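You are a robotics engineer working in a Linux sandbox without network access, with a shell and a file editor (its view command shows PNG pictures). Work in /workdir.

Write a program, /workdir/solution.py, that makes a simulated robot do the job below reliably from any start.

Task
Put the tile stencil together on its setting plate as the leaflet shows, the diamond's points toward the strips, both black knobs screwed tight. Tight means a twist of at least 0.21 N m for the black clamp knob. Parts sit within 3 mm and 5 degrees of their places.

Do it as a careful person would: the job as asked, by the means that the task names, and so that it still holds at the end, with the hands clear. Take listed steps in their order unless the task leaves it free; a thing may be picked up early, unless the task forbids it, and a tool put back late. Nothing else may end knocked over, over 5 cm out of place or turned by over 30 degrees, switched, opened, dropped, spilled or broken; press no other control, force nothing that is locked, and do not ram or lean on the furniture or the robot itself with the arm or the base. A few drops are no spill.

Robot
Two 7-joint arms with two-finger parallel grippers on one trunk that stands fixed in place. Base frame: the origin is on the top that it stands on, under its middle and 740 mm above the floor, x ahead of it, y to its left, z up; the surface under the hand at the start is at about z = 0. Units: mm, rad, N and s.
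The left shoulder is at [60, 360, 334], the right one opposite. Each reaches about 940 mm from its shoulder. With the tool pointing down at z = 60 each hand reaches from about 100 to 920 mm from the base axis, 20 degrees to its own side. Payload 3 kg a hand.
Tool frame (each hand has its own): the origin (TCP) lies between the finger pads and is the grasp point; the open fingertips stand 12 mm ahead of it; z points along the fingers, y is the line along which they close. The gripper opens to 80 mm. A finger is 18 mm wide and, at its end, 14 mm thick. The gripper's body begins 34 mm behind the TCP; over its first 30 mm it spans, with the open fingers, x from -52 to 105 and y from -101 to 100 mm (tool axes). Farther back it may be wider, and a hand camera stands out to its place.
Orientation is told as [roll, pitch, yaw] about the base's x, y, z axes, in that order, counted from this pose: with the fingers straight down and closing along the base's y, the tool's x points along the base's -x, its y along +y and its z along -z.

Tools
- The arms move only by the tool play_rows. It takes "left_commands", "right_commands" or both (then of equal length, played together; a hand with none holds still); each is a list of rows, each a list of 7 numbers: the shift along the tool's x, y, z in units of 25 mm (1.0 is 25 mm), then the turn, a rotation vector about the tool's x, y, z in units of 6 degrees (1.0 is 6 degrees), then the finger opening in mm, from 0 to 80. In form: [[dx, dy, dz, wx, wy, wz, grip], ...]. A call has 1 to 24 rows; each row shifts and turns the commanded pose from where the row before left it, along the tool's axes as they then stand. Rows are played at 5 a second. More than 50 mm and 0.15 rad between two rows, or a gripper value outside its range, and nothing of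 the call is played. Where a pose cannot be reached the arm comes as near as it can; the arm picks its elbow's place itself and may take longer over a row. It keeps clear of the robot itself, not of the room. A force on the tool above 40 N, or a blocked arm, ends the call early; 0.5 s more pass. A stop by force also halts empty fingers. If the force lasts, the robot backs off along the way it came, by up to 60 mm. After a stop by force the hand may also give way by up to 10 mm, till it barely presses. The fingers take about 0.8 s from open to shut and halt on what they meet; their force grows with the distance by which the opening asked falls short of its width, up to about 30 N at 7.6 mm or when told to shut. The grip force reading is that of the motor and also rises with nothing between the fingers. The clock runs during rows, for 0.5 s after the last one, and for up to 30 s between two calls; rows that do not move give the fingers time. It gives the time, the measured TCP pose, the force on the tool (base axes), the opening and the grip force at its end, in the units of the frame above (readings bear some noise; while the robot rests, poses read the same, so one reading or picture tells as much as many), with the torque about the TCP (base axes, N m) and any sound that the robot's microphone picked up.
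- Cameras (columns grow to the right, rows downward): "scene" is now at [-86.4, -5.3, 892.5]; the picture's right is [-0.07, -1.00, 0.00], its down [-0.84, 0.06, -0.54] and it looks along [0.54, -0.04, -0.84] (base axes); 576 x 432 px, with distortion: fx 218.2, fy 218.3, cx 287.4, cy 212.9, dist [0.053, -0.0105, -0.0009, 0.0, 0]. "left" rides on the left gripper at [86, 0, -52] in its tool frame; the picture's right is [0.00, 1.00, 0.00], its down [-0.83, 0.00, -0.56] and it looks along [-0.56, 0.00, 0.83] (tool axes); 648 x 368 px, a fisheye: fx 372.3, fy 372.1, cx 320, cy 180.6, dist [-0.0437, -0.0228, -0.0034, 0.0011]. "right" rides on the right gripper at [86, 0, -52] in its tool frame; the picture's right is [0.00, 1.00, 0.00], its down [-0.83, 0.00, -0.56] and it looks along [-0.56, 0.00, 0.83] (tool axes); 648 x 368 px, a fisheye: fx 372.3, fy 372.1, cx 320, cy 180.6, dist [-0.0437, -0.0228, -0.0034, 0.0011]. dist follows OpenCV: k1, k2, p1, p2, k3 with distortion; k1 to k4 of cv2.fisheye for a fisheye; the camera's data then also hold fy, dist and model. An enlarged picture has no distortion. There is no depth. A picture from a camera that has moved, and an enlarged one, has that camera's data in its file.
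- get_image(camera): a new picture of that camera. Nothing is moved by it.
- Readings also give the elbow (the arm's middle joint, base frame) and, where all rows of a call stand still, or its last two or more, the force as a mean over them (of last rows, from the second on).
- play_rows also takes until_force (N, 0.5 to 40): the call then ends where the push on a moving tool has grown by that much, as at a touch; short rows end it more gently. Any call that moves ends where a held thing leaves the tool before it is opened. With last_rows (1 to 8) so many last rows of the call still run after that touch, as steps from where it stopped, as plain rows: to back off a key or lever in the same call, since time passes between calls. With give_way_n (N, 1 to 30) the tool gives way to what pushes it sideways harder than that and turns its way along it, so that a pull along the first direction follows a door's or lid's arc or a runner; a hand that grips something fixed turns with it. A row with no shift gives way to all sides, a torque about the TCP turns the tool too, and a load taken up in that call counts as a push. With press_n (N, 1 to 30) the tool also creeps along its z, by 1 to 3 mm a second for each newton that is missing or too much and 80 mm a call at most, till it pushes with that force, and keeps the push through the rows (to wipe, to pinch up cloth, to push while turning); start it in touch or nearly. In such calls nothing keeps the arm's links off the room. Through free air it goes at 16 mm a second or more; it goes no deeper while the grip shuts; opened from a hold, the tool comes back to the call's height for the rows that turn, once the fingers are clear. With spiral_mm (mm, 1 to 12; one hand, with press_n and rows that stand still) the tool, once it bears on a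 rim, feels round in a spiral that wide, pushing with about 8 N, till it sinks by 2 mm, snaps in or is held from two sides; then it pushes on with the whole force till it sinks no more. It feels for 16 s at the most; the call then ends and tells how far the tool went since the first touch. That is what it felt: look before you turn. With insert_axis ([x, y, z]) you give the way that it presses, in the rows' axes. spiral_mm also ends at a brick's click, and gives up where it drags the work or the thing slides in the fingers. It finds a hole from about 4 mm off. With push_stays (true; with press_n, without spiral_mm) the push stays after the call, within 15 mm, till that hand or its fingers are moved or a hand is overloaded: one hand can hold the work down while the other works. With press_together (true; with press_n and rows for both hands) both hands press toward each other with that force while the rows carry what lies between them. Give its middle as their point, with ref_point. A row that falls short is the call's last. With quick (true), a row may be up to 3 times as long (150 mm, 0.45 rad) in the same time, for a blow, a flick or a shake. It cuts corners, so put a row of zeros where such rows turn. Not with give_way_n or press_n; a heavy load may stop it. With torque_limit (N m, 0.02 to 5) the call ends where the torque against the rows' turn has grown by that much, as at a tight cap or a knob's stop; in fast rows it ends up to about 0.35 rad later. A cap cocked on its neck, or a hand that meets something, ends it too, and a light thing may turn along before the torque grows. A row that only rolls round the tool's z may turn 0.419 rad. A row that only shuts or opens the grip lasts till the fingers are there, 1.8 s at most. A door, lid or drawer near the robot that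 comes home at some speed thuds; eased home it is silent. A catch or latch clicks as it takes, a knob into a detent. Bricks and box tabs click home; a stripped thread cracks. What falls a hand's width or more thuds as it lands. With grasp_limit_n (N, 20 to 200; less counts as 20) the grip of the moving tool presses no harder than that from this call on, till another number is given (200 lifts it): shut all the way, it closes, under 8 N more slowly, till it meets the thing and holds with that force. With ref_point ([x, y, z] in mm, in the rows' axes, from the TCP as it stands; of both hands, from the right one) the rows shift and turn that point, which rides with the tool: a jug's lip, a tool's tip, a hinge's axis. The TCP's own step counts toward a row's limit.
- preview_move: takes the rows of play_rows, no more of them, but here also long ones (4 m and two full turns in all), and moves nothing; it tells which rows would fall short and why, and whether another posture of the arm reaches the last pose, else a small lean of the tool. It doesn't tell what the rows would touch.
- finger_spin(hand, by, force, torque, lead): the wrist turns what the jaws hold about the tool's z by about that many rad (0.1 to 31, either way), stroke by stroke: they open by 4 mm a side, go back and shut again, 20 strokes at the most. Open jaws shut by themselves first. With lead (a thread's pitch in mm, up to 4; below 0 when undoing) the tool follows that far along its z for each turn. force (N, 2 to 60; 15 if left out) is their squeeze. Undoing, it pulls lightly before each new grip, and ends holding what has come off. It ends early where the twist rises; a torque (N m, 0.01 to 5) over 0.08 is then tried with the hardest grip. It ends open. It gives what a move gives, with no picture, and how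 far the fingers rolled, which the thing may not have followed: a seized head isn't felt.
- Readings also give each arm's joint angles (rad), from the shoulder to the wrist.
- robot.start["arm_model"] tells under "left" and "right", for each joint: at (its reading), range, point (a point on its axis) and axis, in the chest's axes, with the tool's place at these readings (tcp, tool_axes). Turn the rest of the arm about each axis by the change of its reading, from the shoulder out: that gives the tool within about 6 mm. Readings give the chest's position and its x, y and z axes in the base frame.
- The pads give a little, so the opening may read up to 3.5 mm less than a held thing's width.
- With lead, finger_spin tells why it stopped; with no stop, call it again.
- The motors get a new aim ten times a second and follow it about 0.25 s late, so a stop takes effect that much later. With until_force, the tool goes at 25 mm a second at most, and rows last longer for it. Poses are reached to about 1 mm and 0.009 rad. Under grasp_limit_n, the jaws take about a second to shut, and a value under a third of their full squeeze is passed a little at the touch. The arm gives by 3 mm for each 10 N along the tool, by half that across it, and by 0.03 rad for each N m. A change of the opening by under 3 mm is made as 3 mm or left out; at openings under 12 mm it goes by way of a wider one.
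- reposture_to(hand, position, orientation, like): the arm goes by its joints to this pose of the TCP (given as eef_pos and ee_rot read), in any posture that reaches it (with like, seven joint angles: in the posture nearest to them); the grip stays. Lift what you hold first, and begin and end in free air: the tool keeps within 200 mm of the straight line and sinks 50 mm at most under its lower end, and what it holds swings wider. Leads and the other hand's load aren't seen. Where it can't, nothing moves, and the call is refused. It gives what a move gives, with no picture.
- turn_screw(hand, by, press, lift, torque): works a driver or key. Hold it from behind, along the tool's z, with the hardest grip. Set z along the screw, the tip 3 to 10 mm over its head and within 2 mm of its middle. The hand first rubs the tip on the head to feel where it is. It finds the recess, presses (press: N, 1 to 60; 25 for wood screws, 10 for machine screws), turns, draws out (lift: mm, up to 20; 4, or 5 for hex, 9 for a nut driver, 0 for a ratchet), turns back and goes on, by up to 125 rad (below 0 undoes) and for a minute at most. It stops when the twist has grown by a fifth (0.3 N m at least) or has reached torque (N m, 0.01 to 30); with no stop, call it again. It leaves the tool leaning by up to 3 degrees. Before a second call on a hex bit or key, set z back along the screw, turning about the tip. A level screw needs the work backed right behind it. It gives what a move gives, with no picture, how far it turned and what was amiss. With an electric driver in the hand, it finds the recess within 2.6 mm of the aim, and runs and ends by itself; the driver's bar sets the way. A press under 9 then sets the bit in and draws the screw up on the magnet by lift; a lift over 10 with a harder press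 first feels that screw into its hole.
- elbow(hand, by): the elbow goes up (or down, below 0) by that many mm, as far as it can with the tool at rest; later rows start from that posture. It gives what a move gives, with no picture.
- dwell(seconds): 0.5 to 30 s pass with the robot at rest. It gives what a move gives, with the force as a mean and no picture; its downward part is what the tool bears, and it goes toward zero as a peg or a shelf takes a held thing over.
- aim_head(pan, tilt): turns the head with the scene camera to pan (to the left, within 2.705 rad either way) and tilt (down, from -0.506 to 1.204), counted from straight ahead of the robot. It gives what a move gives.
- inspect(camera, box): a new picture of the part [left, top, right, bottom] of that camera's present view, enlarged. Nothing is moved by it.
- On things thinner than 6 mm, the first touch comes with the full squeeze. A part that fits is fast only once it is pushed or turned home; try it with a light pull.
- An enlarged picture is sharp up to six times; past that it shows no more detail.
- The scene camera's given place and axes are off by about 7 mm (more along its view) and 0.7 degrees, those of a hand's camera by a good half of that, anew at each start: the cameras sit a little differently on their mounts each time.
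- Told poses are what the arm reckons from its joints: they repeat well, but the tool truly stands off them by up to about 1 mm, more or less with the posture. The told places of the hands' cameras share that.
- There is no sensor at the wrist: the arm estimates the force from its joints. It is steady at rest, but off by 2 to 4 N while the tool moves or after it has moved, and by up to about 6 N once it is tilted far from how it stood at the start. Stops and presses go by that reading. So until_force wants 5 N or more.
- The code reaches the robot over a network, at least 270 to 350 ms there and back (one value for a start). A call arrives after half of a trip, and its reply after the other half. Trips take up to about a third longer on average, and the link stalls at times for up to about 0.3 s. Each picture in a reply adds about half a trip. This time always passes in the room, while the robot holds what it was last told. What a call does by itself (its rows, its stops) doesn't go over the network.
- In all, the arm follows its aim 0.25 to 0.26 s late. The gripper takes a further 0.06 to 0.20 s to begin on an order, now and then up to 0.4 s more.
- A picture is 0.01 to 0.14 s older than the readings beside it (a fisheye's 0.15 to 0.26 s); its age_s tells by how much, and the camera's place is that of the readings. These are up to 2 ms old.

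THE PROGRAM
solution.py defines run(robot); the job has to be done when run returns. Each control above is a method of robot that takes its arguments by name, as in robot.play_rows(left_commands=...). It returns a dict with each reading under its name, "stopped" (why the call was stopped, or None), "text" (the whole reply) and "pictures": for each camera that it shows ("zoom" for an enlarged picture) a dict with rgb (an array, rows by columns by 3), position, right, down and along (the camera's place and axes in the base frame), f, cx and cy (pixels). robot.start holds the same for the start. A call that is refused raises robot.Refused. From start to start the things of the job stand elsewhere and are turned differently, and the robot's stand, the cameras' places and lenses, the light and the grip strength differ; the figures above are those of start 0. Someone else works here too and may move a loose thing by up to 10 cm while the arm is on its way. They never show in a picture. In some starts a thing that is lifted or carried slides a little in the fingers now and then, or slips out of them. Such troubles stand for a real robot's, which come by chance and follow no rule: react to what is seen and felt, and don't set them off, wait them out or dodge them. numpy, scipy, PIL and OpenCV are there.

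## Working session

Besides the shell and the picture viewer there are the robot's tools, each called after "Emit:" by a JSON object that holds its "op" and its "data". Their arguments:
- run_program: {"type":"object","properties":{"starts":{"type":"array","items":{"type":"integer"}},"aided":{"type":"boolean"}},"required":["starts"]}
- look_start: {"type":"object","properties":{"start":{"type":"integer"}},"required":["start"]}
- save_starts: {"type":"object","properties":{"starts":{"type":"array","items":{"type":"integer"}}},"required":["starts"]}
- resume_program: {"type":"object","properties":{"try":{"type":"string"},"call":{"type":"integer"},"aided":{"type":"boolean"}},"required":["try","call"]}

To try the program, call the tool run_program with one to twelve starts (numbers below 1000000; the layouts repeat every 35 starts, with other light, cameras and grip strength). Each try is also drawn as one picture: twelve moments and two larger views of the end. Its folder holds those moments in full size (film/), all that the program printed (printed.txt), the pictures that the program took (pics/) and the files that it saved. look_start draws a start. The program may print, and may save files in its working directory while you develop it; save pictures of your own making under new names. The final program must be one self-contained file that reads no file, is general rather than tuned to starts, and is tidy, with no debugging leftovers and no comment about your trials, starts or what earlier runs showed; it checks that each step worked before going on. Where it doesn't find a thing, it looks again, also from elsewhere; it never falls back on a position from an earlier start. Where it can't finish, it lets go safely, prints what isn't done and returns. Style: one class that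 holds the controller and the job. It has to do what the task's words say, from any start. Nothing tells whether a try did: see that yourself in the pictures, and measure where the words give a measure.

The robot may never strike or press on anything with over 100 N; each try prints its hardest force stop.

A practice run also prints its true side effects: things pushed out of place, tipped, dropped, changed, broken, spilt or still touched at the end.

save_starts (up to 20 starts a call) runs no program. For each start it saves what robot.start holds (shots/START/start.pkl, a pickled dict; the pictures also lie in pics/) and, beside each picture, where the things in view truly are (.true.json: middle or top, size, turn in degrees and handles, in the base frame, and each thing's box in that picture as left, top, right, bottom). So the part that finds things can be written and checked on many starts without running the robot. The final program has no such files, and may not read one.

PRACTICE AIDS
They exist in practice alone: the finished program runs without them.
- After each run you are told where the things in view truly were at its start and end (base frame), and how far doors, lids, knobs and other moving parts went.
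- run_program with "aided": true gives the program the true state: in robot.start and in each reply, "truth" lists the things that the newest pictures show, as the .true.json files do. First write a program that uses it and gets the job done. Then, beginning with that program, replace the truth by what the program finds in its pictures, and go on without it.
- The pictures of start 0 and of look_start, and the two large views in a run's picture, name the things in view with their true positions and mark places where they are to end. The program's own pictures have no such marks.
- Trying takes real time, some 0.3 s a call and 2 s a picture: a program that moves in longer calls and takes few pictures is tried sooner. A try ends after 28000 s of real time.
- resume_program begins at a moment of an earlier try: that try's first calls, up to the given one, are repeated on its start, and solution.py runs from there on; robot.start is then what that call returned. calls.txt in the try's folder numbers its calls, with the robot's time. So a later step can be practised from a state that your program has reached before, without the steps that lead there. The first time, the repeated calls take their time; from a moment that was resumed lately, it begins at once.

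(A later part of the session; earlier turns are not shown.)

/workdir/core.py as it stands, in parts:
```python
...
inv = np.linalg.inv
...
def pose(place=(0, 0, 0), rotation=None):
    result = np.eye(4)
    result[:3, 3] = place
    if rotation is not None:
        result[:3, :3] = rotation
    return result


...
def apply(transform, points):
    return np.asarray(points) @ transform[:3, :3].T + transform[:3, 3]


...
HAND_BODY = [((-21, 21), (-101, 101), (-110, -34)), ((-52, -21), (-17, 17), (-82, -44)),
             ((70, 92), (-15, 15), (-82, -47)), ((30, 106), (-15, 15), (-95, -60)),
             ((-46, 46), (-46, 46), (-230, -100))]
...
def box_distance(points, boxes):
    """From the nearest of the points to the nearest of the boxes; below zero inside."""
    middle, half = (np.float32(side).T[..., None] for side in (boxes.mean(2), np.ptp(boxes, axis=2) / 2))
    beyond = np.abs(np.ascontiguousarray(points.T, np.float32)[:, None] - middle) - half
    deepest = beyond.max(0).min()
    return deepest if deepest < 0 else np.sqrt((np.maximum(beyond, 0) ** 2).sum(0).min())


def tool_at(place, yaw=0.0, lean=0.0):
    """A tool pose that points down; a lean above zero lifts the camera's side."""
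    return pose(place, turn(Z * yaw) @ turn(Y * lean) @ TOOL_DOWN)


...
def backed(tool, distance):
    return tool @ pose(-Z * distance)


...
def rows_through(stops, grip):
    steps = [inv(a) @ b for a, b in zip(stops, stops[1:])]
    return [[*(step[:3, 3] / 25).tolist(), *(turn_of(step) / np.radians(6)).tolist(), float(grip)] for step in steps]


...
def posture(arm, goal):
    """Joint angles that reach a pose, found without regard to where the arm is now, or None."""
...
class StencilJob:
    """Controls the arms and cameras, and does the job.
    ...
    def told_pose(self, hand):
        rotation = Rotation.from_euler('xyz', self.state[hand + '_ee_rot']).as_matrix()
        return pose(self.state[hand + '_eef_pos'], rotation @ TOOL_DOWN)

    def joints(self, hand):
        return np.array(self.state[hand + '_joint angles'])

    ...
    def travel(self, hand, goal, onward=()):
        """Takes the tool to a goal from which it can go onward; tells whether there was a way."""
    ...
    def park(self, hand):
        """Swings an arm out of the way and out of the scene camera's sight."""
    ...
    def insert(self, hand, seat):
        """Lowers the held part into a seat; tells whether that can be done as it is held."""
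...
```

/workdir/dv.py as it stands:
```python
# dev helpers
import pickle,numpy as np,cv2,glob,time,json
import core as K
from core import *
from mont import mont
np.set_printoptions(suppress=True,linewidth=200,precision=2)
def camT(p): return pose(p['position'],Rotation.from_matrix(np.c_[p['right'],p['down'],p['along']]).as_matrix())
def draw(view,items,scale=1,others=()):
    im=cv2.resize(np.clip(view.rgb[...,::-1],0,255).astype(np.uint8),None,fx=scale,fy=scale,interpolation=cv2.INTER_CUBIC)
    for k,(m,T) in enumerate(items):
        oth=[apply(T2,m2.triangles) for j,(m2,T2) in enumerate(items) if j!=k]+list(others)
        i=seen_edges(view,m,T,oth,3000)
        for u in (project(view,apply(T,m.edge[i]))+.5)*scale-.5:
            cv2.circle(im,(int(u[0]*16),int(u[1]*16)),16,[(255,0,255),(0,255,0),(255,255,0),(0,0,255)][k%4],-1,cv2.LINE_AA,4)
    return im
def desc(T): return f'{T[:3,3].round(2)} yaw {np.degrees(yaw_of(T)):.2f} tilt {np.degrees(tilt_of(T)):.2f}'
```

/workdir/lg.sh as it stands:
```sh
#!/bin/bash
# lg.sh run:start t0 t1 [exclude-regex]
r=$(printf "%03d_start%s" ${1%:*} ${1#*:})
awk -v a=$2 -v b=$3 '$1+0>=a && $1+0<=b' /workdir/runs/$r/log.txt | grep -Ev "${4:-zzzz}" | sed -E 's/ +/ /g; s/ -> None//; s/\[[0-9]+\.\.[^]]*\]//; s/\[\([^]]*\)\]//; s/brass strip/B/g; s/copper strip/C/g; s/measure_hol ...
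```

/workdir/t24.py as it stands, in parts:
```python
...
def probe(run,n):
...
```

```bash
cd /workdir; python3 lk.py 36:152 a 2 1.5 76o 77o 78o 77; cat src/60_ctrl.py
```

```text
class StencilJob:
    """Controls the arms and cameras, and does the job.

    A step that goes wrong raises a RuntimeError; the hands are then freed, and it is tried again after a fresh look.
    """

    def __init__(self, robot):
        self.robot = robot
        self.state = robot.start
        self.arms = {}
        for hand in HANDS:
            model, chest = robot.start['arm_model'][hand], np.array(robot.start['chest position'])
            self.arms[hand] = Record(
                axes=unit(np.array(model['axis'])), points=model['point'] + chest, zero=np.array(model['at']),
                limits=np.array(model['range']), tool=pose(model['tcp'] + chest, np.array(model['tool_axes']).T),
                at=self.told_pose(hand), grip=80.0, parked=False,    # as last commanded
                mount=np.eye(4),                                     # corrects the told pose of the hand's camera
                tints=[],                                            # of the board, in that camera's pictures
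                load=None, hold=None, first_hold=None)               # the held part and its pose in the tool's axes
        self.things = []             # all that is known to be on the table
        self.tried = []              # the grasps so far, so that the next try differs
        self.fallen = None           # a part that has just left the fingers
        self.scene_fix = np.eye(4)   # corrects the told pose of the scene camera

    # ------------------------------------------------------------ the world as it is known

    def thing(self, kind):
        return next((t for t in self.things if t.kind == kind), None)

    def base_for(self, kind):
        return self.thing('plate' if kind == 'frame' else 'frame')

    def loose(self, kind):
        return [t for t in self.resting() if t.kind == kind and t.seat is None]

    def on_plate(self, thing):
        return np.abs(apply(inv(self.thing('plate').pose), centre_of(thing))[:2]).max() < 105

    def open_seats(self, kind):
        return [seat for seat in PARTS[kind].seats if not any(t.seat is seat for t in self.things)]

    def homes(self, kind):
        """The poses of a kind of part in its open seats."""
        base = self.base_for(kind)
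        return [base.pose @ seat[0] for seat in self.open_seats(kind) if base]

    def is_missing(self, kind):
        return len(self.loose(kind)) < len(self.open_seats(kind))

    def forget(self, thing):
        self.things = [t for t in self.things if t is not thing]

    def resting(self, *apart_from):
        """The things that are in no hand."""
        excluded = [*apart_from, *(arm.load for arm in self.arms.values())]
        return [t for t in self.things if not any(t is other for other in excluded)]

    def over_ground(self, points):
        """The heights of points over the board, or over the table beside it."""
        board = self.thing('board')
        if board is None:
            return points[..., 2]
        inside = (np.abs(apply(inv(board.pose), points)[..., :2]) < board.model.corners.max(0)[:2]).all(-1)
        return points[..., 2] - BOARD_TOP * inside

    def gaps(self, tool, opening, things, run_up=0.0):
        """How far the hand stays from the ground and from things, when it comes along its own axis."""
        boxes = hand_boxes(opening)
        boxes[:, 2, 0] -= run_up
        corners = apply(tool, box_corners(boxes))
        low, high = corners.min(0) - 16, corners.max(0) + 16
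        clouds = [np.full((1, 3), 1e4)]
        for thing in things:
            centre = centre_of(thing)
            if norm(centre - np.clip(centre, low, high)) < thing.model.radius:
                cloud = thing.model.edge if thing.kind == 'board' else thing.model.cloud
                cloud = cloud[cloud @ thing.pose[2, :3] > low[2] - thing.pose[2, 3]]
                clouds.append(apply(inv(tool) @ thing.pose, cloud))
        return min(16.0, self.over_ground(corners).min()), min(16.0, box_distance(np.concatenate(clouds), boxes))

    def trunk_gap(self, tool):
        """How much room the hand has toward the arms' bases, the head's pole and the walls."""
        heights = np.arange(0, 400, 10.0)
        posts = [(*arm.points[0, :2], 105) for arm in self.arms.values()] + [(0, 0, 50)]
        gaps = [box_distance(apply(inv(tool), np.outer(heights, Z) + (x, y, 0)), np.array(HAND_BODY)) - radius
                for x, y, radius in posts]
        wrist, hand = backed(tool, 300)[:2, 3], apply(tool, box_corners(np.array(HAND_BODY)))[:, :2]
        return min(ROOM - 30 - np.abs(wrist).max(), ROOM - np.abs(hand).max(), *gaps)

    # ------------------------------------------------------------ moving

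    def told_pose(self, hand):
        rotation = Rotation.from_euler('xyz', self.state[hand + '_ee_rot']).as_matrix()
        return pose(self.state[hand + '_eef_pos'], rotation @ TOOL_DOWN)

    def joints(self, hand):
        return np.array(self.state[hand + '_joint angles'])

    def play(self, hand, path, stride=40.0, rest=0, **options):
        """Moves the tool through the poses of a path; tells whether it got to the end."""
        arm = self.arms[hand]
        stops = stops_along(arm.at, path, stride)
        stops += stops[-1:] * rest
        for first in range(0, len(stops) - 1, 24):
            batch = stops[first:first + 25]
            self.state = self.robot.play_rows(**{hand + '_commands': rows_through(batch, arm.grip)}, **options)
            distance, angle = apart(self.told_pose(hand), batch[-1])
            if self.state['stopped'] or distance > 6 or angle > 0.06:
                arm.at = self.told_pose(hand)
                return False
            arm.at = batch[-1]
        return True

    def move(self, hand, path, **options):
        if not self.play(hand, path, **options):
            raise RuntimeError(f"the {hand} arm did not get through: {self.state['stopped']}")

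    def feel(self, hand, goal, force=8.0):
        """Moves slowly and stops at a touch; returns how far short of the goal the tool is then."""
        self.play(hand, [goal], stride=2.5, until_force=force)
        return apart(self.told_pose(hand), goal)[0]

    def set_grip(self, hand, opening):
        self.arms[hand].grip = opening
        self.play(hand, [], rest=3)
        return self.state[hand + '_opening']

    def in_reach(self, hand, path):
        stops = [self.arms[hand].at, *thinned(np.array(path[:-3] or path[:1]), 20), *path[-3:]]
        reply = self.robot.preview_move(**{hand + '_commands': rows_through(stops, self.arms[hand].grip)})
        return not any('short' in key for key in reply)

    def reposture(self, hand, joints):
        """Takes the arm to a posture by way of the folded one, in which it keeps off the walls."""
        for step in (FOLDED, joints) if np.abs(joints - self.joints(hand)).max() > 0.5 else ():
            goal = forward(self.arms[hand], step)[0]
            angles = Rotation.from_matrix(goal[:3, :3] @ TOOL_DOWN).as_euler('xyz')
            self.state = self.robot.reposture_to(hand=hand, position=goal[:3, 3].tolist(),
                                                 orientation=angles.tolist(), like=step.tolist())
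            self.arms[hand].at, self.arms[hand].parked = self.told_pose(hand), True
            if self.state['stopped']:
                raise RuntimeError(f"the {hand} arm did not get through: {self.state['stopped']}")

    def route(self, hand, goal):
        """A path to the goal that takes the hand and its load over everything, or None."""
        arm, things = self.arms[hand], self.resting()

        def is_free(tool):
            if min(self.gaps(tool, arm.grip, things)) < 14:
                return False
            return not arm.load or load_gap(arm.load.model, tool @ arm.hold, things) > 12

        def lifted(tool, rise):
            """Near its base the arm can only lift the tool by taking it outward too."""
            outward = unit((tool[:3, 3] - arm.points[0]) * (1, 1, 0))
            tools = [pose(rise * (Z + share * outward)) @ tool for share in (0, 0.5, 1)]
            return next((tool for tool in tools if posture(arm, tool) is not None), tools[0])

        for height in (0, 70, 90, 110, 140, 180, 240, 320):
            ends = [lifted(tool, max(0, height - tool[2, 3])) for tool in (arm.at, goal)]
            if not all(map(is_free, ends)):
                continue
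            first, last = solve(arm, ends[0], self.joints(hand)), posture(arm, ends[1])
            if first is None or last is None:
                continue
            arc = [forward(arm, joints)[0] for joints in np.linspace(first, last, 25)]
            count = int(np.ceil(sum(np.max(np.divide(apart(a, b), (36, 0.125))) for a, b in zip(arc, arc[1:]))))
            arc = [forward(arm, joints)[0] for joints in np.linspace(first, last, count + 1)[1:-1]]
            chord = np.linspace(ends[0][:3, 3], ends[1][:3, 3], count + 1)[1:-1]
            for pull in (0, 0.5, 1):
                path = [pose((spot - tool[:3, 3]) * (pull, pull, 1)) @ tool for tool, spot in zip(arc, chord)]
                if all(is_free(tool) and self.trunk_gap(tool) > 0 for tool in path):
                    if not pull or all(posture(arm, tool) is not None for tool in path):
                        return ends[:int(height > arm.at[2, 3])] + path + ends[1:1 + int(height > goal[2, 3])] + [goal]
        return None

    def travel(self, hand, goal, onward=()):
        """Takes the tool to a goal from which it can go onward; tells whether there was a way."""
        if self.trunk_gap(goal) < 0 or posture(self.arms[hand], goal) is None:
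            return False
        self.wake(hand)
        path = self.route(hand, goal)
        if path is None or not self.in_reach(hand, path + list(onward)):
            return False
        self.move(hand, path, rest=2)
        if abs(np.prod(np.sin(self.joints(hand)[1:3]))) > 0.3:
            self.state = self.robot.elbow(hand=hand, by=200)
        return True

    def park(self, hand):
        """Swings an arm out of the way and out of the scene camera's sight."""
        arm = self.arms[hand]
        if not arm.parked:
            path = self.route(hand, forward(arm, READY)[0])
            if path is None or not self.in_reach(hand, path):
                path = [raised(arm.at, max(0, 330 - arm.at[2, 3]))]
            self.move(hand, path)
        self.reposture(hand, PARKED)

    def wake(self, hand):
        """Makes this the arm that works, with the other one parked."""
        for other in HANDS:
            if other != hand and not self.arms[other].load:
                self.park(other)
        if self.arms[hand].parked:
            self.reposture(hand, READY)
            self.arms[hand].parked = False

    # ------------------------------------------------------------ looking

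    def look(self, hand):
        """A view from a hand's camera. Its told place is steadier than the tool's own reading."""
        arm = self.arms[hand]
        picture = self.robot.get_image(camera=hand)['pictures'][hand]
        told = camera_of(picture)
        tool = told @ inv(CAMERA)
        view = make_view(picture, told @ arm.mount, [finger_triangles(tool, self.state[hand + '_opening'])])
        arm.tints.append(wood_tint(view, GROUND[norm(GROUND - centre_of(self.thing('plate')), axis=1) > 150]))
        view.hand, view.tool, view.wood = hand, tool, np.median(arm.tints, 0)
        arm.at = blend(arm.at, tool, 0.7)
        return view

    def settled(self, kind, place, eye, limit):
        """Slides a pose along the line of sight, by limit at most, until it rests on the ground."""
        ray = eye - apply(place, MODELS[kind].centre)
        shifts = np.outer(np.arange(-limit, limit, 0.25), ray / ray[2])
        heights = self.over_ground(apply(place, thinned(MODELS[kind].edge, 300)) + shifts[:, None])
        first = np.argmax(np.quantile(heights, 0.02, axis=1) > -0.1)
        return canonical(kind, pose(shifts[first] * (first > 0)) @ place)

    def scene_views(self):
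        """The scene camera's whole picture, and a finer one of the table in front of the robot."""
        for hand in HANDS:
            self.park(hand)
        self.state = self.robot.aim_head(pan=0.03, tilt=1.08)
        picture = self.robot.get_image(camera='scene')['pictures']['scene']
        whole = make_view(picture, self.scene_fix @ camera_of(picture))
        tiles = []
        for y in (430, 60, -310):
            spots = project(whole, np.array([(x, y + dy, 0) for x in (70, 690) for dy in (-170, 170)]))
            box = np.clip([spots.min(0), spots.max(0)], 0, whole.size).round().astype(int).ravel().tolist()
            tiles.append(self.robot.inspect(camera='scene', box=box)['pictures']['zoom'])
        views = whole, make_view(stitched(tiles), whole.camera)
        for view in views:
            view.wood = wood_tint(view, GROUND)
        return views

    def find_bench(self):
        """Finds the board, the plate and the leaflet, sets the cameras right by them, and finds the parts."""
        self.scene_fix = np.eye(4)
        whole, fine = self.scene_views()
        board = find('board', fine, [], *TABLE, floors=(0.0,))
        plate = find('plate', fine, [], *TABLE, floors=(BOARD_TOP,))
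        if min(board.score, plate.score) < 0.4:
            raise RuntimeError('the board and the setting plate were not found')
        seen = fit(MODELS['board'], board.pose, [fine], [], 3, (10, 10, 15, 0.03, 0.03, 0.05)).pose
        levelled = flat(*seen[:2, 3], 0, yaw_of(seen)) @ inv(seen)
        self.things = [new_thing('board', levelled @ seen)]
        self.things.append(new_thing('plate', self.settled('plate', levelled @ plate.pose, fine.eye, 30)))
        leaflet = find('leaflet', whole, [], (620, 50, 0), (200, 500), floors=(0.0,))
        if leaflet.score > 0.4:
            self.things.append(new_thing('leaflet', levelled @ leaflet.pose))
        rough = self.thing('plate').pose
        for hand in HANDS:
            self.calibrate(hand)
        exact = self.thing('plate').pose
        if not alike(rough, exact, 30, 0.08):
            raise RuntimeError('the setting plate has been moved')
        shift = flat(*exact[:2, 3], 0, yaw_of(exact)) @ inv(flat(*rough[:2, 3], 0, yaw_of(rough)))
        for thing in self.resting(self.thing('plate')):
            thing.pose = shift @ thing.pose
        self.scene_fix = shift @ levelled
        fine.camera = self.scene_fix @ fine.camera
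        fine.eye = fine.camera[:3, 3]
        self.take_stock(fine)
        self.things += [new_thing('holder', t.pose) for t in self.things if 'strip' in t.kind and tilt_of(t.pose) < 0.5]

    def calibrate(self, hand):
        """Finds how a hand's camera sits on its mount, from several views of the plate."""
        arm, plate = self.arms[hand], self.thing('plate')
        tools = [aimed(arm, centre_of(plate), yaw, lean, distance) for yaw in np.arange(1.8, -2.5, -0.6)
                 for lean, distance in ((-0.5, 260), (-0.3, 290), (0, 220), (0.15, 190), (0.35, 240))]
        tools = [tool for tool in tools if self.tool_cost(hand, tool, arm.grip, self.things) < 2.5]
        sights = []
        for tool in most_varied(tools, 7) + tools:
            if len(sights) < 7 and self.travel(hand, tool):
                view = self.look(hand)
                found = find('plate', view, [], centre_of(plate), 130, floors=(BOARD_TOP,))
                if found.score > 0.4:
                    seen = fit(plate.model, found.pose, [view], [], 1.5, (8, 8, 8, 0.03, 0.03, 0.03)).pose
                    quarters = np.round((yaw_of(plate.pose) - yaw_of(seen)) / (np.pi / 2))
                    sights.append((view.tool @ CAMERA, inv(view.camera) @ seen @ flat(0, 0, 0, quarters * np.pi / 2)))
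        if len(sights) < 4:
            raise RuntimeError(f'the {hand} camera did not see the setting plate')

        def misses(unknowns):
            mount, place = pose(unknowns[:3], turn(unknowns[3:6])), flat(*unknowns[6:8], BOARD_TOP, unknowns[8])
            return np.concatenate([offset(place, camera @ mount @ seen, Z * 6) * (1, 1, 1, 80, 80, 120)
                                   for camera, seen in sights] + [unknowns[:3] / 20])

        start = np.r_[np.zeros(6), plate.pose[:2, 3], yaw_of(plate.pose)]
        best = least_squares(misses, start, loss='soft_l1', f_scale=0.5, x_scale='jac').x
        if np.abs(misses(best)).max() > 6:
            raise RuntimeError(f'the views of the {hand} camera do not agree')
        arm.mount = pose(best[:3], turn(best[3:6]))
        plate.pose = flat(*best[6:8], BOARD_TOP, best[8])

    def shift_assembly(self, base, place):
        """Gives the plate or the frame a new pose, and moves the parts that it holds along with it."""
        change = place @ inv(base.pose)
        for thing in self.things:
            if thing is base or thing.seat:
                thing.pose = change @ thing.pose

    def refind_plate(self, view):
        """Looks whether the plate has been moved."""
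        plate, fits = self.thing('plate'), []
        roughs = [propose(kind, view, [], centre_of(plate), 200, (BOARD_TOP,))[:10] for kind in ('plate', 'frame')]
        for rough in itertools.chain([plate.pose], *roughs):
            rough = rough @ flat(0, 0, 0, np.round(yaw_of(inv(rough) @ plate.pose) / (np.pi / 2)) * np.pi / 2)
            cover = [apply(rough @ inv(plate.pose), part) for part in obstacles(t for t in self.things if t.seat)]
            fits.append(measure(plate.model, rough, view, cover, 8, leeway('plate', rough)))
        found = max(fits, key=lambda found: found.score)
        place = flat(*self.settled('plate', found.pose, view.eye, 30)[:2, 3], BOARD_TOP, yaw_of(found.pose))
        if found.score > 0.4 and not alike(plate.pose, place, 5, 0.04):
            self.shift_assembly(plate, place)

    def take_stock(self, view):
        """Finds all loose parts afresh in a view of the whole table."""
        self.things, self.fallen = [t for t in self.things if t.seat or t.kind not in PARTS], None
        for kind in sorted(PARTS, key=lambda kind: -MODELS[kind].radius):
            for _ in self.open_seats(kind):
                found = find(kind, view, self.things, *TABLE)
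                if found.score < 0.4:
                    break
                self.things.append(new_thing(kind, self.settled(kind, found.pose, view.eye, 30)))

    def survey(self):
        view = self.scene_views()[1]
        self.refind_plate(view)
        self.take_stock(view)

    def sightings(self, thing, view, span):
        homes = [home for home in self.homes(thing.kind) if norm(home[:2, 3] - thing.pose[:2, 3]) < span]
        known = self.resting(thing)
        found = matches(thing.kind, view, known, centre_of(thing), span, (6.0, 35.0), [thing.pose, *homes])
        if 'strip' in thing.kind and found[0].score:
            place = found[0].pose @ OVERTURNED
            turned = measure(thing.model, place, view, obstacles(known), 4, leeway(thing.kind, place))
            turned.score = 0.98 * found[0].score * turned.met / found[0].met
            found.insert(int(turned.score < found[0].score), turned)
        return found

    def observe(self, thing, view):
        """Measures a part afresh if a view happens to show it well."""
        found = self.sightings(thing, view, 15)[0]
        if found.score > 0.5 and found.share > 0.3:
            thing.pose = self.settled(thing.kind, found.pose, view.eye, 2.5)

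    def locate(self, thing, view):
        """Measures a loose part from close by, and from a second side too if it is seen badly or lies askew."""
        found = self.sightings(thing, view, 25)
        if found[0].score < 0.55:
            found = self.sightings(thing, view, 130)
        best = found[0]
        if best.score > 0.25:
            thing.pose = best.pose
            grounded = abs(self.over_ground(apply(thing.pose, thing.model.edge)).min()) < 3
            if best.score < 0.55 or best.share < 0.3 or not grounded or self.on_plate(thing):
                second = self.view_of(thing, earlier=view)
                places = [f.pose for f in found[:2] + self.sightings(thing, second, 60)[:2] if f.score]
                best = measure_twice(thing.model, places, [view, second], obstacles(self.resting(thing)))
        if best.score < (0.48 if thing.kind == 'knob' and self.on_plate(thing) else 0.38):   # shadows mimic knobs
            self.forget(thing)
            raise RuntimeError(f'the {thing.kind} is not where it was')
        thing.pose = self.settled(thing.kind, best.pose, view.eye, 2.5)

    def hands_for(self, spot):
        """The hands, first the one that is awake, unless the other is much nearer to a spot."""
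        return sorted(HANDS, key=lambda h: norm(self.arms[h].points[0, :2] - spot[:2]) + 400 * self.arms[h].parked)

    def view_of(self, thing, hand=None, tool=None, earlier=None):
        """A close view of a part, best by a hand that is to hold it at the given pose, or unlike an earlier view."""
        centre = centre_of(thing)
        hands = [hand] * bool(hand) + self.hands_for(centre)
        for likeness, hand in itertools.product((0.8, 0.93, 1.1) if earlier else (1.1,), hands):
            self.arms[hand].grip = 80.0
            for lookout in lookouts(self.arms[hand], thing, tool):
                sight = unit(apply(lookout, CAMERA[:3, 3]) - centre)
                if (not earlier or sight @ unit(earlier.eye - centre) < likeness) and self.travel(hand, lookout):
                    return self.look(hand)
        self.forget(thing)
        raise RuntimeError(f'found no way to look at the {thing.kind}')

    def check_on(self, thing):
        """Tells whether a close look finds a part. If not, it is forgotten."""
        return self.attempt(lambda: self.locate(thing, self.view_of(thing)))

    def gaze(self, spot):
        """A wide view of a place from a hand that need not cross over to the other arm's side for it, or None."""
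        for hand in self.hands_for(spot):
            arm = self.arms[hand]
            arm.grip = 80.0
            for lean, yaw in itertools.product((0, -0.3), (0, 1.0, -1.0)):
                if abs(spot[1] - arm.points[0, 1]) < 700 and self.travel(hand, aimed(arm, spot, yaw, lean, 260)):
                    return self.look(hand)
        return None

    def scan(self, kind, spot):
        """Looks round a place for a part. Unless that place is near it, the plate with its shadows is left out."""
        view, plate = self.gaze(spot), self.thing('plate')
        lid = [new_thing('lid', plate.pose)] if norm(spot - centre_of(plate)) > 150 else []
        found = view and find(kind, view, self.things + lid, spot, 160, (6.0, 35.0), self.homes(kind))
        if found and found.score > 0.38:
            self.things.append(new_thing(kind, self.settled(kind, found.pose, view.eye, 5)))
            self.check_on(self.things[-1])

    def search(self, kind):
        """Looks for a missing part with the scene camera, then with the hands from place to place."""
        self.survey()
        for thing in self.loose(kind):
            self.check_on(thing)
        spots = [(x, y, 0) for y in (50, 270, 490, -170, -390) for x in (350, 170, 530)]
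        for spot in [centre_of(self.thing('plate')), *np.array(spots)]:
            if self.is_missing(kind):
                self.attempt(self.scan, kind, spot)
        if not self.loose(kind):
            raise RuntimeError(f'found no {kind}')
```

View /workdir/v/a.png

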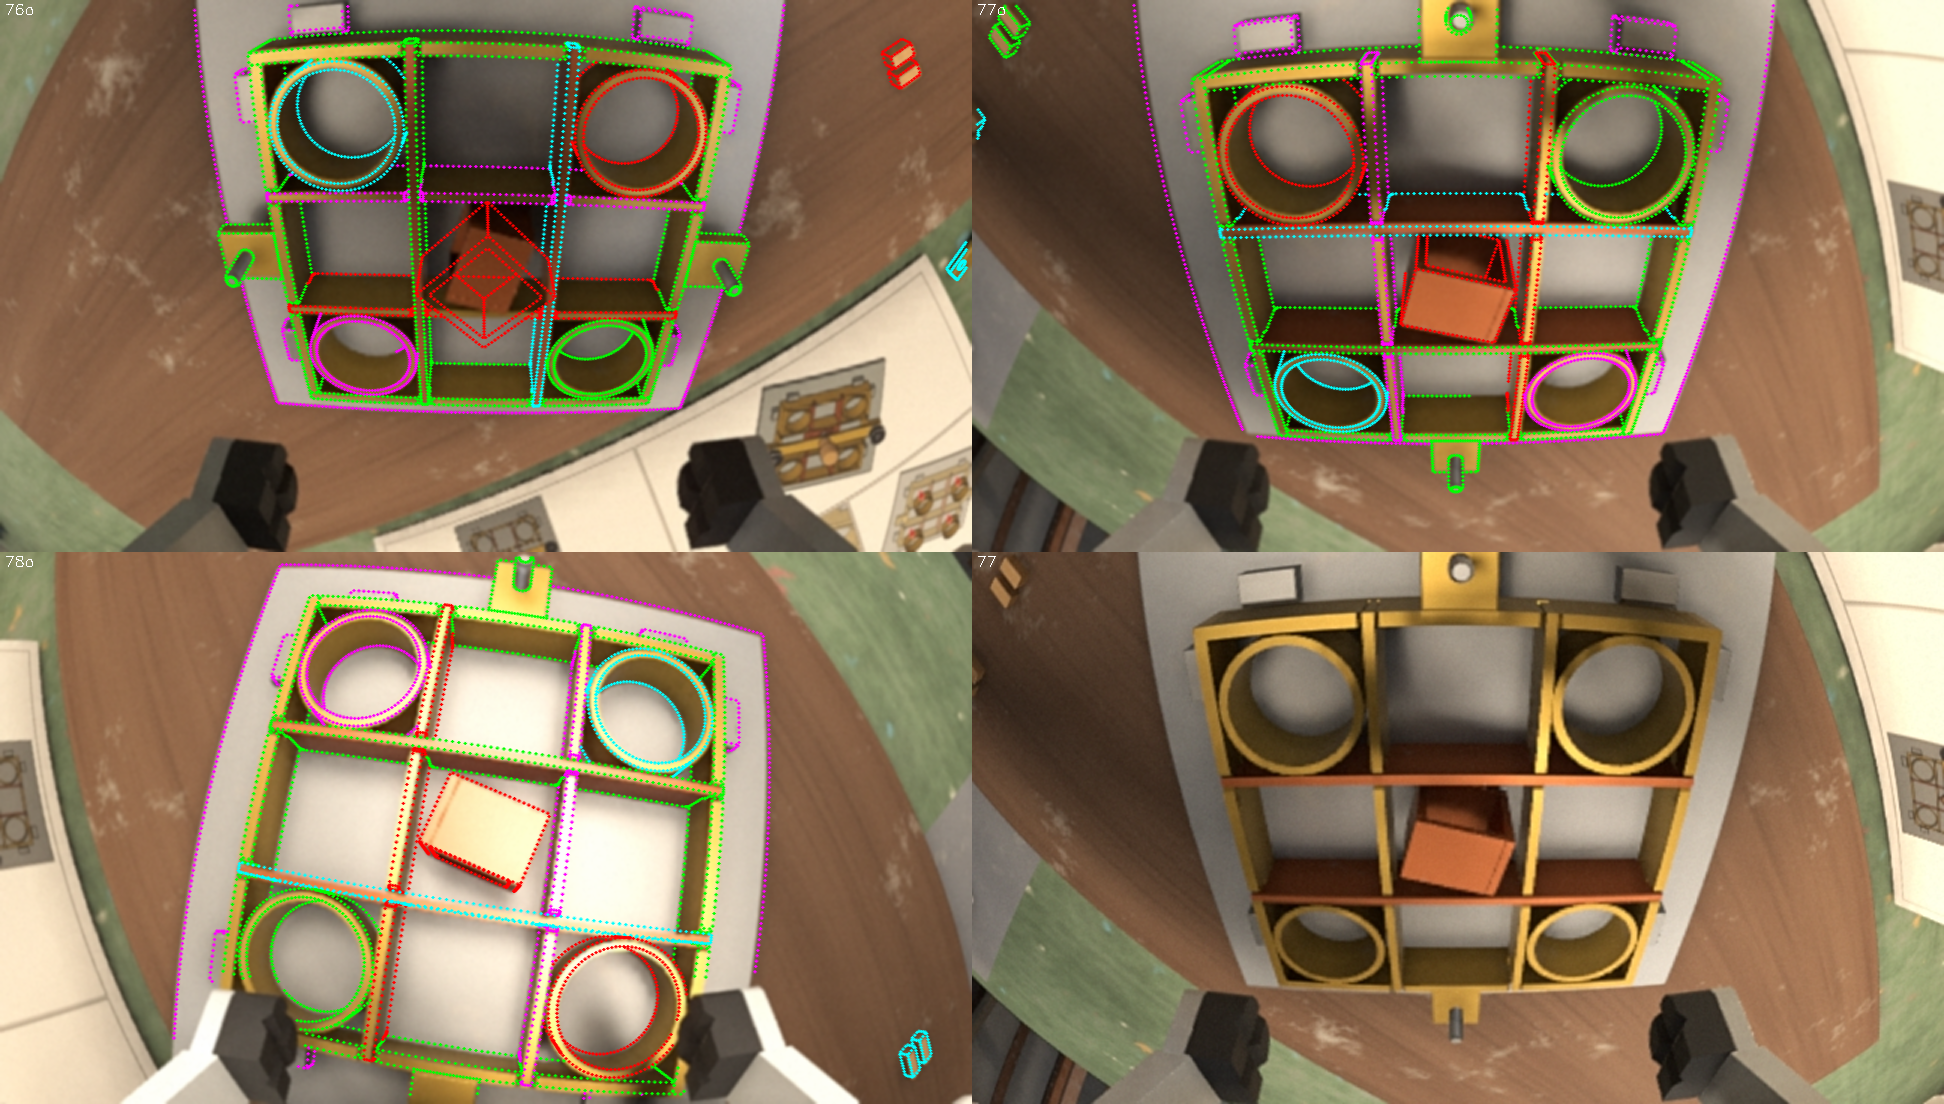

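```bash
cd /workdir; grep -n "def load_gap" -A16 src/*.py; cat t15.py; cat t30.py; W=170 ./lg.sh 36:149 770 865 | head -50; cat stub.py; sed -n 1,200p src/40_find.py | grep -n "def measure" 
```

```text
src/40_find.py:127:def load_gap(model, place, things):
src/40_find.py-128-    """How far a part at this pose stays from things other than the board."""
src/40_find.py-129-    centre = apply(place, model.centre)
src/40_find.py-130-    clouds = [apply(t.pose, t.model.cloud) for t in things
src/40_find.py-131-              if t.kind != 'board' and norm(centre_of(t) - centre) < t.model.radius + model.radius + 50]
src/40_find.py-132-    if not clouds:
src/40_find.py-133-        return 50.0
src/40_find.py-134-    tree = cKDTree(np.concatenate(clouds), balanced_tree=False)
src/40_find.py-135-    return min(50.0, tree.query(apply(place, thinned(model.cloud, 200)), distance_upper_bound=50)[0].min())
src/40_find.py-136-
src/40_find.py-137-
src/40_find.py-138-def propose(kind, view, known, middle, span, floors):
src/40_find.py-139-    """Rough poses of a kind of thing that cover patches of its colour, the best first."""
src/40_find.py-140-    model = MODELS[kind]
src/40_find.py-141-    paint = np.max([image for name, image in colours_of(view).items() if np.mean(model.skin_colour == name) > 0.15], 0)
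src/40_find.py-142-    pixel, level = np.clip(model.radius / 45, 0.8, 4.0), floors[0] + model.centre[2]
src/40_find.py-143-    half = int((1.2 * model.radius + 20) / pixel)
# replays a logged look: measure_twice on two looks / plans for a part
from lk import *
from hooks import short
def job(d):
    st=pickle.load(open('shots/0/start.pkl','rb'));j=StencilJob(Record(start=st))
    for k,p,pl in d.things:
        t=new_thing(k,p);j.things.append(t)
        if pl: t.seat=min(j.open_seats(k),key=lambda s:apart(j.base_for(k).pose@s[0],p)[0])
    for h in HANDS: j.arms[h].parked=True;j.arms[h].at=forward(j.arms[h],READY)[0];j.state[h+'_joint angles']=READY
    return j
if __name__=='__main__':
    a,b=load('16:36',34),load('16:36',35);j=job(b);th=j.loose('brass strip')[0];t=time.time()
    pl=[f.pose for v in (a.view,b.view) for f in j.sightings(th,v,60)[:2]]
    r=measure_twice(th.model,pl,[a.view,b.view],triangles_in(t for t in j.resting(th) if t.kind!='board'));print(short(r),apply(r.pose,th.model.centre),time.time()-t)
    for run,kind in (('16:36','copper strip'),('16:39','brass strip'),('15:59','copper strip')):
        n=len(glob.glob(f'runs/{RUN(run)}/look*.pkl'));d=load(run,n);j=job(d)
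        th=max(j.loose(kind),key=lambda t:tilt_of(t.pose));th.pose=j.settled(kind,j.sightings(th,d.view,25)[0].pose,d.view.eye,2.5);t=time.time()
        for p in itertools.islice(j.plans([th],j.open_seats(kind)[0]),3): print(short(p),round(time.time()-t,1))
from t15 import *
d=load('34:128',58);j=job(d)
r=min((t for t in j.loose('ring')),key=lambda t:norm(t.pose[:2,3]-(398,190)));r.seat=min(j.open_seats('ring'),key=lambda s:apart(j.base_for('ring').pose@s[0],r.pose)[0])
print([short(t) for t in j.things if not t.seat])
j.arms['left'].parked=False;j.arms['left'].at=d.view.tool
seat=j.open_seats('ring')[0]
p=next(j.plans(j.loose('ring'),seat));print(short(p))
arm=j.arms['right']
for lo in itertools.islice(lookouts(arm,p.thing,p.tool),1):
    print(short(lo),posture(arm,lo),j.trunk_gap(lo))
    path=j.route('right',lo);st=stops_along(arm.at,path,40);q=READY
    for i,t in enumerate(st):
        q=solve(arm,t,q);pts=forward(arm,q)[2];print(i,short(t),q,round(j.trunk_gap(t)),'elbow',pts[3].round(),'wrist',pts[5].round())
 803.0 # 402 finger_spin the twist at the wrist rose to the torque asked for | 
 828.5 set_grip left 40.50 -> 39.30 
 830.4 confirm knob(416.8,95.8,44.7 y66.9 t0.3)  left (416.6,96.1,74.3 y-173.2 t179.7)
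 837.8 travel left (416.3,95.9,149.3 y-173.2 t179.7) -> True 
 837.8 look left -> view93 call 408 q[-0.02 0.04 0.65 2.59 -0.05 0.52 0.79] F[-0.5, 0.1, -0.1] 
 837.8 mb view93 -> True frame(405.2,182.6,18.5 y-83.7 t0.3) n1 met 0.61 col 0.86 sh 0.39 
 837.8 measure_in_seat knob(416.8,95.8,44.7 y66.9 t0.3)  view93 -> there True h0.4 tw0.0 scores 0.61 0.61 0.61 0.61 0.25 0.25 sh0.72 
 837.8 = confirm -> True 
 837.8 install knob 
 837.8 examine knob 
 849.6 travel left (196.7,-250.8,87.4 y33.7 t150.0) -> True 
 849.6 look left -> view94 call 412 q[ 1.03 0.58 0.27 1.98 0.72 0.56 -1.93] F[0.5, 0.9, 0.1] 
 849.6 locate knob(162.0,-273.9,0.1 y48.7 t0.0) view94
 849.6 sightings knob(162.0,-273.9,0.1 y48.7 t0.0) view94 25 -> [score 0.00 (155.5,-279.0,1.1 y56.6 t19.8),score 0.00 ] score 0.00 (155.5,-279.0,1.1 y56.6 t19.8) sh0.71 
 849.6 sightings knob(162.0,-273.9,0.1 y48.7 t0.0) view94 130 ->  score 0.85 (103.4,-261.4,-0.2 y-148.9 t0.1) sh0.70 
 849.6 = locate knob(104.0,-261.2,0.0 y-171.4 t0.1) 
 849.6 travel right (98.3,-273.9,105.1 y-114.0 t180.0) -> False 
 849.6 travel right (109.2,-274.1,105.1 y-68.2 t180.0) -> False 
 849.6 travel right (90.9,-266.0,105.1 y-159.9 t180.0) -> False 
 849.6 travel right (116.8,-266.5,105.1 y-22.4 t180.0) -> False 
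 849.6 travel right (91.5,-255.2,105.1 y154.3 t180.0) -> False 
 849.6 travel right (99.6,-248.0,105.1 y108.5 t180.0) -> False 
 849.6 travel right (110.2,-248.7,105.1 y63.6 t180.0) -> False 
 849.6 travel right (87.1,-299.1,96.7 y-114.0 t162.8) -> False 
 849.6 travel right (119.4,-299.8,96.7 y-68.2 t162.8) -> False 
 849.6 travel right (65.0,-275.5,96.7 y-159.9 t162.8) -> False 
 849.6 travel right (142.4,-277.0,96.7 y-22.4 t162.8) -> False 
 849.6 travel right (66.6,-243.2,96.7 y154.3 t162.8) -> False 
 849.6 travel right (90.8,-221.8,96.7 y108.5 t162.8) -> False 
 849.6 travel right (122.5,-224.0,96.7 y63.6 t162.8) -> False 
 849.6 travel right (117.7,-230.5,100.1 y-114.0 t151.4) -> False 
 849.6 travel right (91.5,-230.0,100.1 y-68.2 t151.4) -> False 
 849.6 travel right (135.6,-249.6,100.1 y-159.9 t151.4) -> False 
 849.6 travel right (72.9,-248.4,100.1 y-22.4 t151.4) -> False 
 849.6 travel right (134.3,-275.8,100.1 y154.3 t151.4) -> False 
 849.6 travel right (114.6,-293.1,100.1 y108.5 t151.4) -> False 
 849.6 travel right (89.0,-291.3,100.1 y63.6 t151.4) -> False 
 849.6 travel left (103.0,-247.3,105.1 y94.1 t180.0) -> False 
 849.6 travel left (113.3,-250.8,105.1 y48.2 t180.0) -> False 
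 849.6 travel left (93.4,-252.2,105.1 y139.9 t180.0) -> False 
 849.6 travel left (117.9,-260.6,105.1 y2.4 t180.0) -> False 
 849.6 travel left (90.2,-262.6,105.1 y-174.3 t180.0) -> False 
 849.6 travel left (95.3,-272.1,105.1 y-128.4 t180.0) -> False 
 849.6 travel left (105.5,-275.0,105.1 y-83.6 t180.0) -> False 
 859.4 travel left (101.0,-219.8,96.7 y94.1 t162.8) -> True 
 859.4 look left -> view95 call 415 q[ 1.81 0.45 -0.24 2.28 0.52 0.15 -0.39] F[-0.9, -1.4, -0.2] 
 859.4 locate knob(104.0,-261.2,0.0 y-171.4 t0.1) view95
 859.4 sightings knob(104.0,-261.2,0.0 y-171.4 t0.1) view95 25 ->  score 0.76 (103.7,-261.2,0.1 y179.8 t0.7) sh0.72 
 859.4 = locate knob(103.7,-261.2,0.1 y-170.3 t0.7) 
 859.4 = examine -> knob(103.7,-261.2,0.1 y-170.3 t0.7) [8.7s]
import sys
sys.path.insert(0,'/workdir')
from hooks import run
105:def measure(model, place, view, others, reach, sigma, enough=0.25):
```

```bash
cd /workdir; cat > solution.py <<'EOF'
import sys
sys.path.insert(0,'/workdir')
from core import *
def run(robot):
    j=StencilJob(robot)
    j.park('right')
    arm=j.arms['left']
    j.travel('left',tool_at((260,-100,200),1.2))
    print(j.told_pose('left')[:3,3], j.joints('left'))
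    base=j.arms['right'].points[0,:2]
    heights=np.arange(0,400,10.0)
    for bearing in (66,30,100):
      for r in (130,108,90):
        spot=np.r_[base+r*np.array([np.cos(np.radians(bearing)),np.sin(np.radians(bearing))]),19]
        for dy,lean in ((0,0),(0,-0.26),(0,-0.52),(0,-0.78),(0.5,-0.52),(-0.5,-0.52)):
            for flip in (0,1):
                tool=tool_at(spot,np.radians(bearing)+dy+np.pi*flip,lean*(1-2*flip))
                q=posture(arm,tool)
                if q is None: continue
                d=box_distance(apply(inv(tool),np.outer(heights,Z)+(*base,0)),np.array(HAND_BODY))
                rep=robot.preview_move(left_commands=rows_through([arm.at,backed(tool,100),backed(tool,45),tool],45))
                print(bearing,r,dy,lean,flip,'d',round(float(d)),'z',tool[:3,2].round(2),'SHORT '+rep['text'][:230].replace('\n',' ') if any('short' in k for k in rep) else 'ok')
EOF
```

```text
(no output)
```

Emit:
{"op": "run_program", "data": {"starts": [149]}}

```text
start 149: the program ran to its end; ended at 43 s after 93 calls; force stops 0; side effects: none; picture: runs/037_start149/film.png
truly, at the start (base frame, mm): setting plate middle [406.0, 183.0, 19.0], turned 97.0 degrees; stencil frame middle [464.0, -194.0, 31.0], turned 98.0 degrees; brass strip middle [248.0, 415.0, 23.0], turned -90.0 degrees; copper strip middle [303.0, 415.0, 23.0], turned -90.0 degrees; brass strip middle [413.0, 415.0, 23.0], turned -90.0 degrees; copper strip middle [358.0, 415.0, 23.0], turned -90.0 degrees; brass ring middle [282.0, 22.0, 23.0], turned -72.0 degrees; brass ring middle [150.0, -112.0, 11.0], turned 108.0 degrees; brass ring middle [138.0, 16.0, 11.0], turned 89.0 degrees; brass ring middle [283.0, -86.0, 23.0], turned -26.0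 degrees; copper diamond middle [309.0, -231.0, 23.0], turned 27.0 degrees; stencil handle middle [531.0, 465.0, 35.0], turned -56.0 degrees; black clamp knob middle [160.0, -174.0, 10.0], turned -56.0 degrees; black clamp knob middle [162.0, -273.0, 10.0], turned 28.0 degrees; stencil leaflet middle [640.0, 145.0, 133.0], turned -90.0 degrees; stencil ware board middle [353.0, 150.0, 10.0], turned -90.0 degrees
truly, at the end (base frame, mm): setting plate middle [406.0, 183.0, 19.0], turned 97.0 degrees; stencil frame middle [464.0, -194.0, 31.0], turned 98.0 degrees; brass strip middle [248.0, 415.0, 23.0], turned -90.0 degrees; copper strip middle [303.0, 415.0, 23.0], turned -90.0 degrees; brass strip middle [413.0, 415.0, 23.0], turned -90.0 degrees; copper strip middle [358.0, 415.0, 23.0], turned -90.0 degrees; brass ring middle [282.0, 22.0, 23.0], turned -72.0 degrees; brass ring middle [150.0, -112.0, 11.0], turned 108.0 degrees; brass ring middle [138.0, 16.0, 11.0], turned 89.0 degrees; brass ring middle [283.0, -86.0, 23.0], turned -26.0 degrees; copper diamond middle [309.0, -231.0, 23.0], turned 27.0 degrees; stencil handle middle [531.0, 465.0, 35.0], turned -56.0 degrees; black clamp knob middle [160.0, -174.0, 10.0], turned -56.0 degrees; black clamp knob middle [162.0, -273.0, 10.0], turned 28.0 degrees; stencil leaflet middle [640.0, 145.0, 133.0], turned -90.0 degrees; stencil ware board middle [353.0, 150.0, 10.0], turned -90.0 degrees
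rm would meet the robot's body; short by 224.0 mm and 0.454 rad; no clear posture reaches the last pose from here)
100 90 0 0 1 d 38 z [ 0.  0. -1.] SHORT left hand would fall short: row 1, 2, 3 (row 1: the arm would meet the other arm; short by 65.0 mm and 0.105 rad; no clear posture reaches the last pose from here)
100 90 0 -0.26 0 d -13 z [-0.04  0.25 -0.97] SHORT left hand would fall short: row 1, 2, 3 (row 1: the arm would meet the robot's body; short by 261.0 mm and 0.524 rad; no clear posture reaches the last pose from here)
100 90 0 -0.26 1 d -11 z [-0.04  0.25 -0.97] SHORT left hand would fall short: row 1, 2, 3 (row 1: the arm would meet the other arm; short by 113.0 mm and 0.175 rad; no clear posture reaches the last pose from here)
100 90 0 -0.52 0 d -44 z [-0.09  0.49 -0.87] SHORT left hand would fall short: row 1, 2, 3 (row 1: the arm would meet the robot's body; short by 281.0 mm and 0.576 rad; no clear posture reaches the last pose from here)
100 90 0 -0.52 1 d -44 z [-0.09  0.49 -0.87] SHORT left hand would fall short: row 1, 2, 3 (row 1: the arm would meet the other arm; short by 165.0 mm and 0.262 rad; no clear posture reaches the last pose from here)
100 90 0 -0.78 0 d -35 z [-0.12  0.69 -0.71] SHORT left hand would fall short: row 1, 2, 3 (row 1: the arm would meet the robot's body; short by 313.0 mm and 0.646 rad; no clear posture reaches the last pose from here)
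100 90 0 -0.78 1 d -35 z [-0.12  0.69 -0.71] SHORT left hand would fall short: row 1, 2, 3 (row 1: the arm would meet the other arm; short by 202.0 mm and 0.349 rad; no clear posture reaches the last pose from here)
100 90 0.5 -0.52 0 d -3 z [-0.31  0.39 -0.87] SHORT left hand would fall short: row 1, 2, 3 (row 1: the arm would meet the robot's body; short by 309.0 mm and 0.785 rad; no clear posture reaches the last pose from here)
100 90 0.5 -0.52 1 d -3 z [-0.31  0.39 -0.87] SHORT left hand would fall short: row 1, 2, 3 (row 1: the arm would meet the other arm; short by 143.0 mm and 0.175 rad; no clear posture reaches the last pose from here)
100 90 -0.5 -0.52 0 d -3 z [ 0.16  0.47 -0.87] SHORT left hand would fall short: row 1, 2, 3 (row 1: the arm would meet the robot's body; short by 274.0 mm and 0.401 rad; no clear posture reaches the last pose from here)
100 90 -0.5 -0.52 1 d -3 z [ 0.16  0.47 -0.87] SHORT left hand would fall short: row 1, 2, 3 (row 1: the arm would meet the other arm; short by 191.0 mm and 0.419 rad; no clear posture reaches the last pose from here)
```

```bash
cd /workdir; cat > solution.py <<'EOF'
import sys
sys.path.insert(0,'/workdir')
from core import *
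import re
def run(robot):
    j=StencilJob(robot)
    j.park('right')
    arm=j.arms['left']
    j.travel('left',tool_at((260,-130,200),0.6))
    base=j.arms['right'].points[0,:2]
    heights=np.arange(0,400,10.0)
    out=open('/workdir/probe.txt','w')
    for bearing in (66,30,100):
      for r in (140,120,108,90):
        spot=np.r_[base+r*np.array([np.cos(np.radians(bearing)),np.sin(np.radians(bearing))]),19]
        for dy,lean in ((0,0),(0,0.26),(0,0.52),(0,0.78),(0.5,0.52),(-0.5,0.52)):
            for flip in (0,1):
                tool=tool_at(spot,np.radians(bearing)+dy+np.pi*flip,lean*(1-2*flip))
                q=posture(arm,tool)
                if q is None: continue
                d=box_distance(apply(inv(tool),np.outer(heights,Z)+(*base,0)),np.array(HAND_BODY))
                rep=robot.preview_move(left_commands=rows_through([arm.at,pose(np.r_[(spot[:2]-base)/r*90,0])@backed(tool,70),backed(tool,45),tool],45))
                print(bearing,r,dy,lean,flip,'d',round(float(d)),q.round(1),'SHORT '+rep['text'][27:130].replace('\n',' ') if any('short' in k for k in rep) else 'ok',file=out)
    out.close()
EOF
```

```text
(no output)
```

Emit:
{"op": "run_program", "data": {"starts": [149]}}

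```text
start 149: the program ran to its end; ended at 65 s after 141 calls; force stops 0; side effects: none; picture: runs/038_start149/film.png
truly, at the start (base frame, mm): setting plate middle [406.0, 183.0, 19.0], turned 97.0 degrees; stencil frame middle [464.0, -194.0, 31.0], turned 98.0 degrees; brass strip middle [248.0, 415.0, 23.0], turned -90.0 degrees; copper strip middle [303.0, 415.0, 23.0], turned -90.0 degrees; brass strip middle [413.0, 415.0, 23.0], turned -90.0 degrees; copper strip middle [358.0, 415.0, 23.0], turned -90.0 degrees; brass ring middle [282.0, 22.0, 23.0], turned -72.0 degrees; brass ring middle [150.0, -112.0, 11.0], turned 108.0 degrees; brass ring middle [138.0, 16.0, 11.0], turned 89.0 degrees; brass ring middle [283.0, -86.0, 23.0], turned -26.0 degrees; copper diamond middle [309.0, -231.0, 23.0], turned 27.0 degrees; stencil handle middle [531.0, 465.0, 35.0], turned -56.0 degrees; black clamp knob middle [160.0, -174.0, 10.0], turned -56.0 degrees; black clamp knob middle [162.0, -273.0, 10.0], turned 28.0 degrees; stencil leaflet middle [640.0, 145.0, 133.0], turned -90.0 degrees; stencil ware board middle [353.0, 150.0, 10.0], turned -90.0 degrees
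truly, at the end (base frame, mm): setting plate middle [406.0, 183.0, 19.0], turned 97.0 degrees; stencil frame middle [464.0, -194.0, 31.0], turned 98.0 degrees; brass strip middle [248.0, 415.0, 23.0], turned -90.0 degrees; copper strip middle [303.0, 415.0, 23.0], turned -90.0 degrees; brass strip middle [413.0, 415.0, 23.0], turned -90.0 degrees; copper strip middle [358.0, 415.0, 23.0], turned -90.0 degrees; brass ring middle [282.0, 22.0, 23.0], turned -72.0 degrees; brass ring middle [150.0, -112.0, 11.0], turned 108.0 degrees; brass ring middle [138.0, 16.0, 11.0], turned 89.0 degrees; brass ring middle [283.0, -86.0, 23.0], turned -26.0 degrees; copper diamond middle [309.0, -231.0, 23.0], turned 27.0 degrees; stencil handle middle [531.0, 465.0, 35.0], turned -56.0 degrees; black clamp knob middle [160.0, -174.0, 10.0], turned -56.0 degrees; black clamp knob middle [162.0, -273.0, 10.0], turned 28.0 degrees; stencil ware board middle [353.0, 150.0, 10.0], turned -90.0 degrees
```

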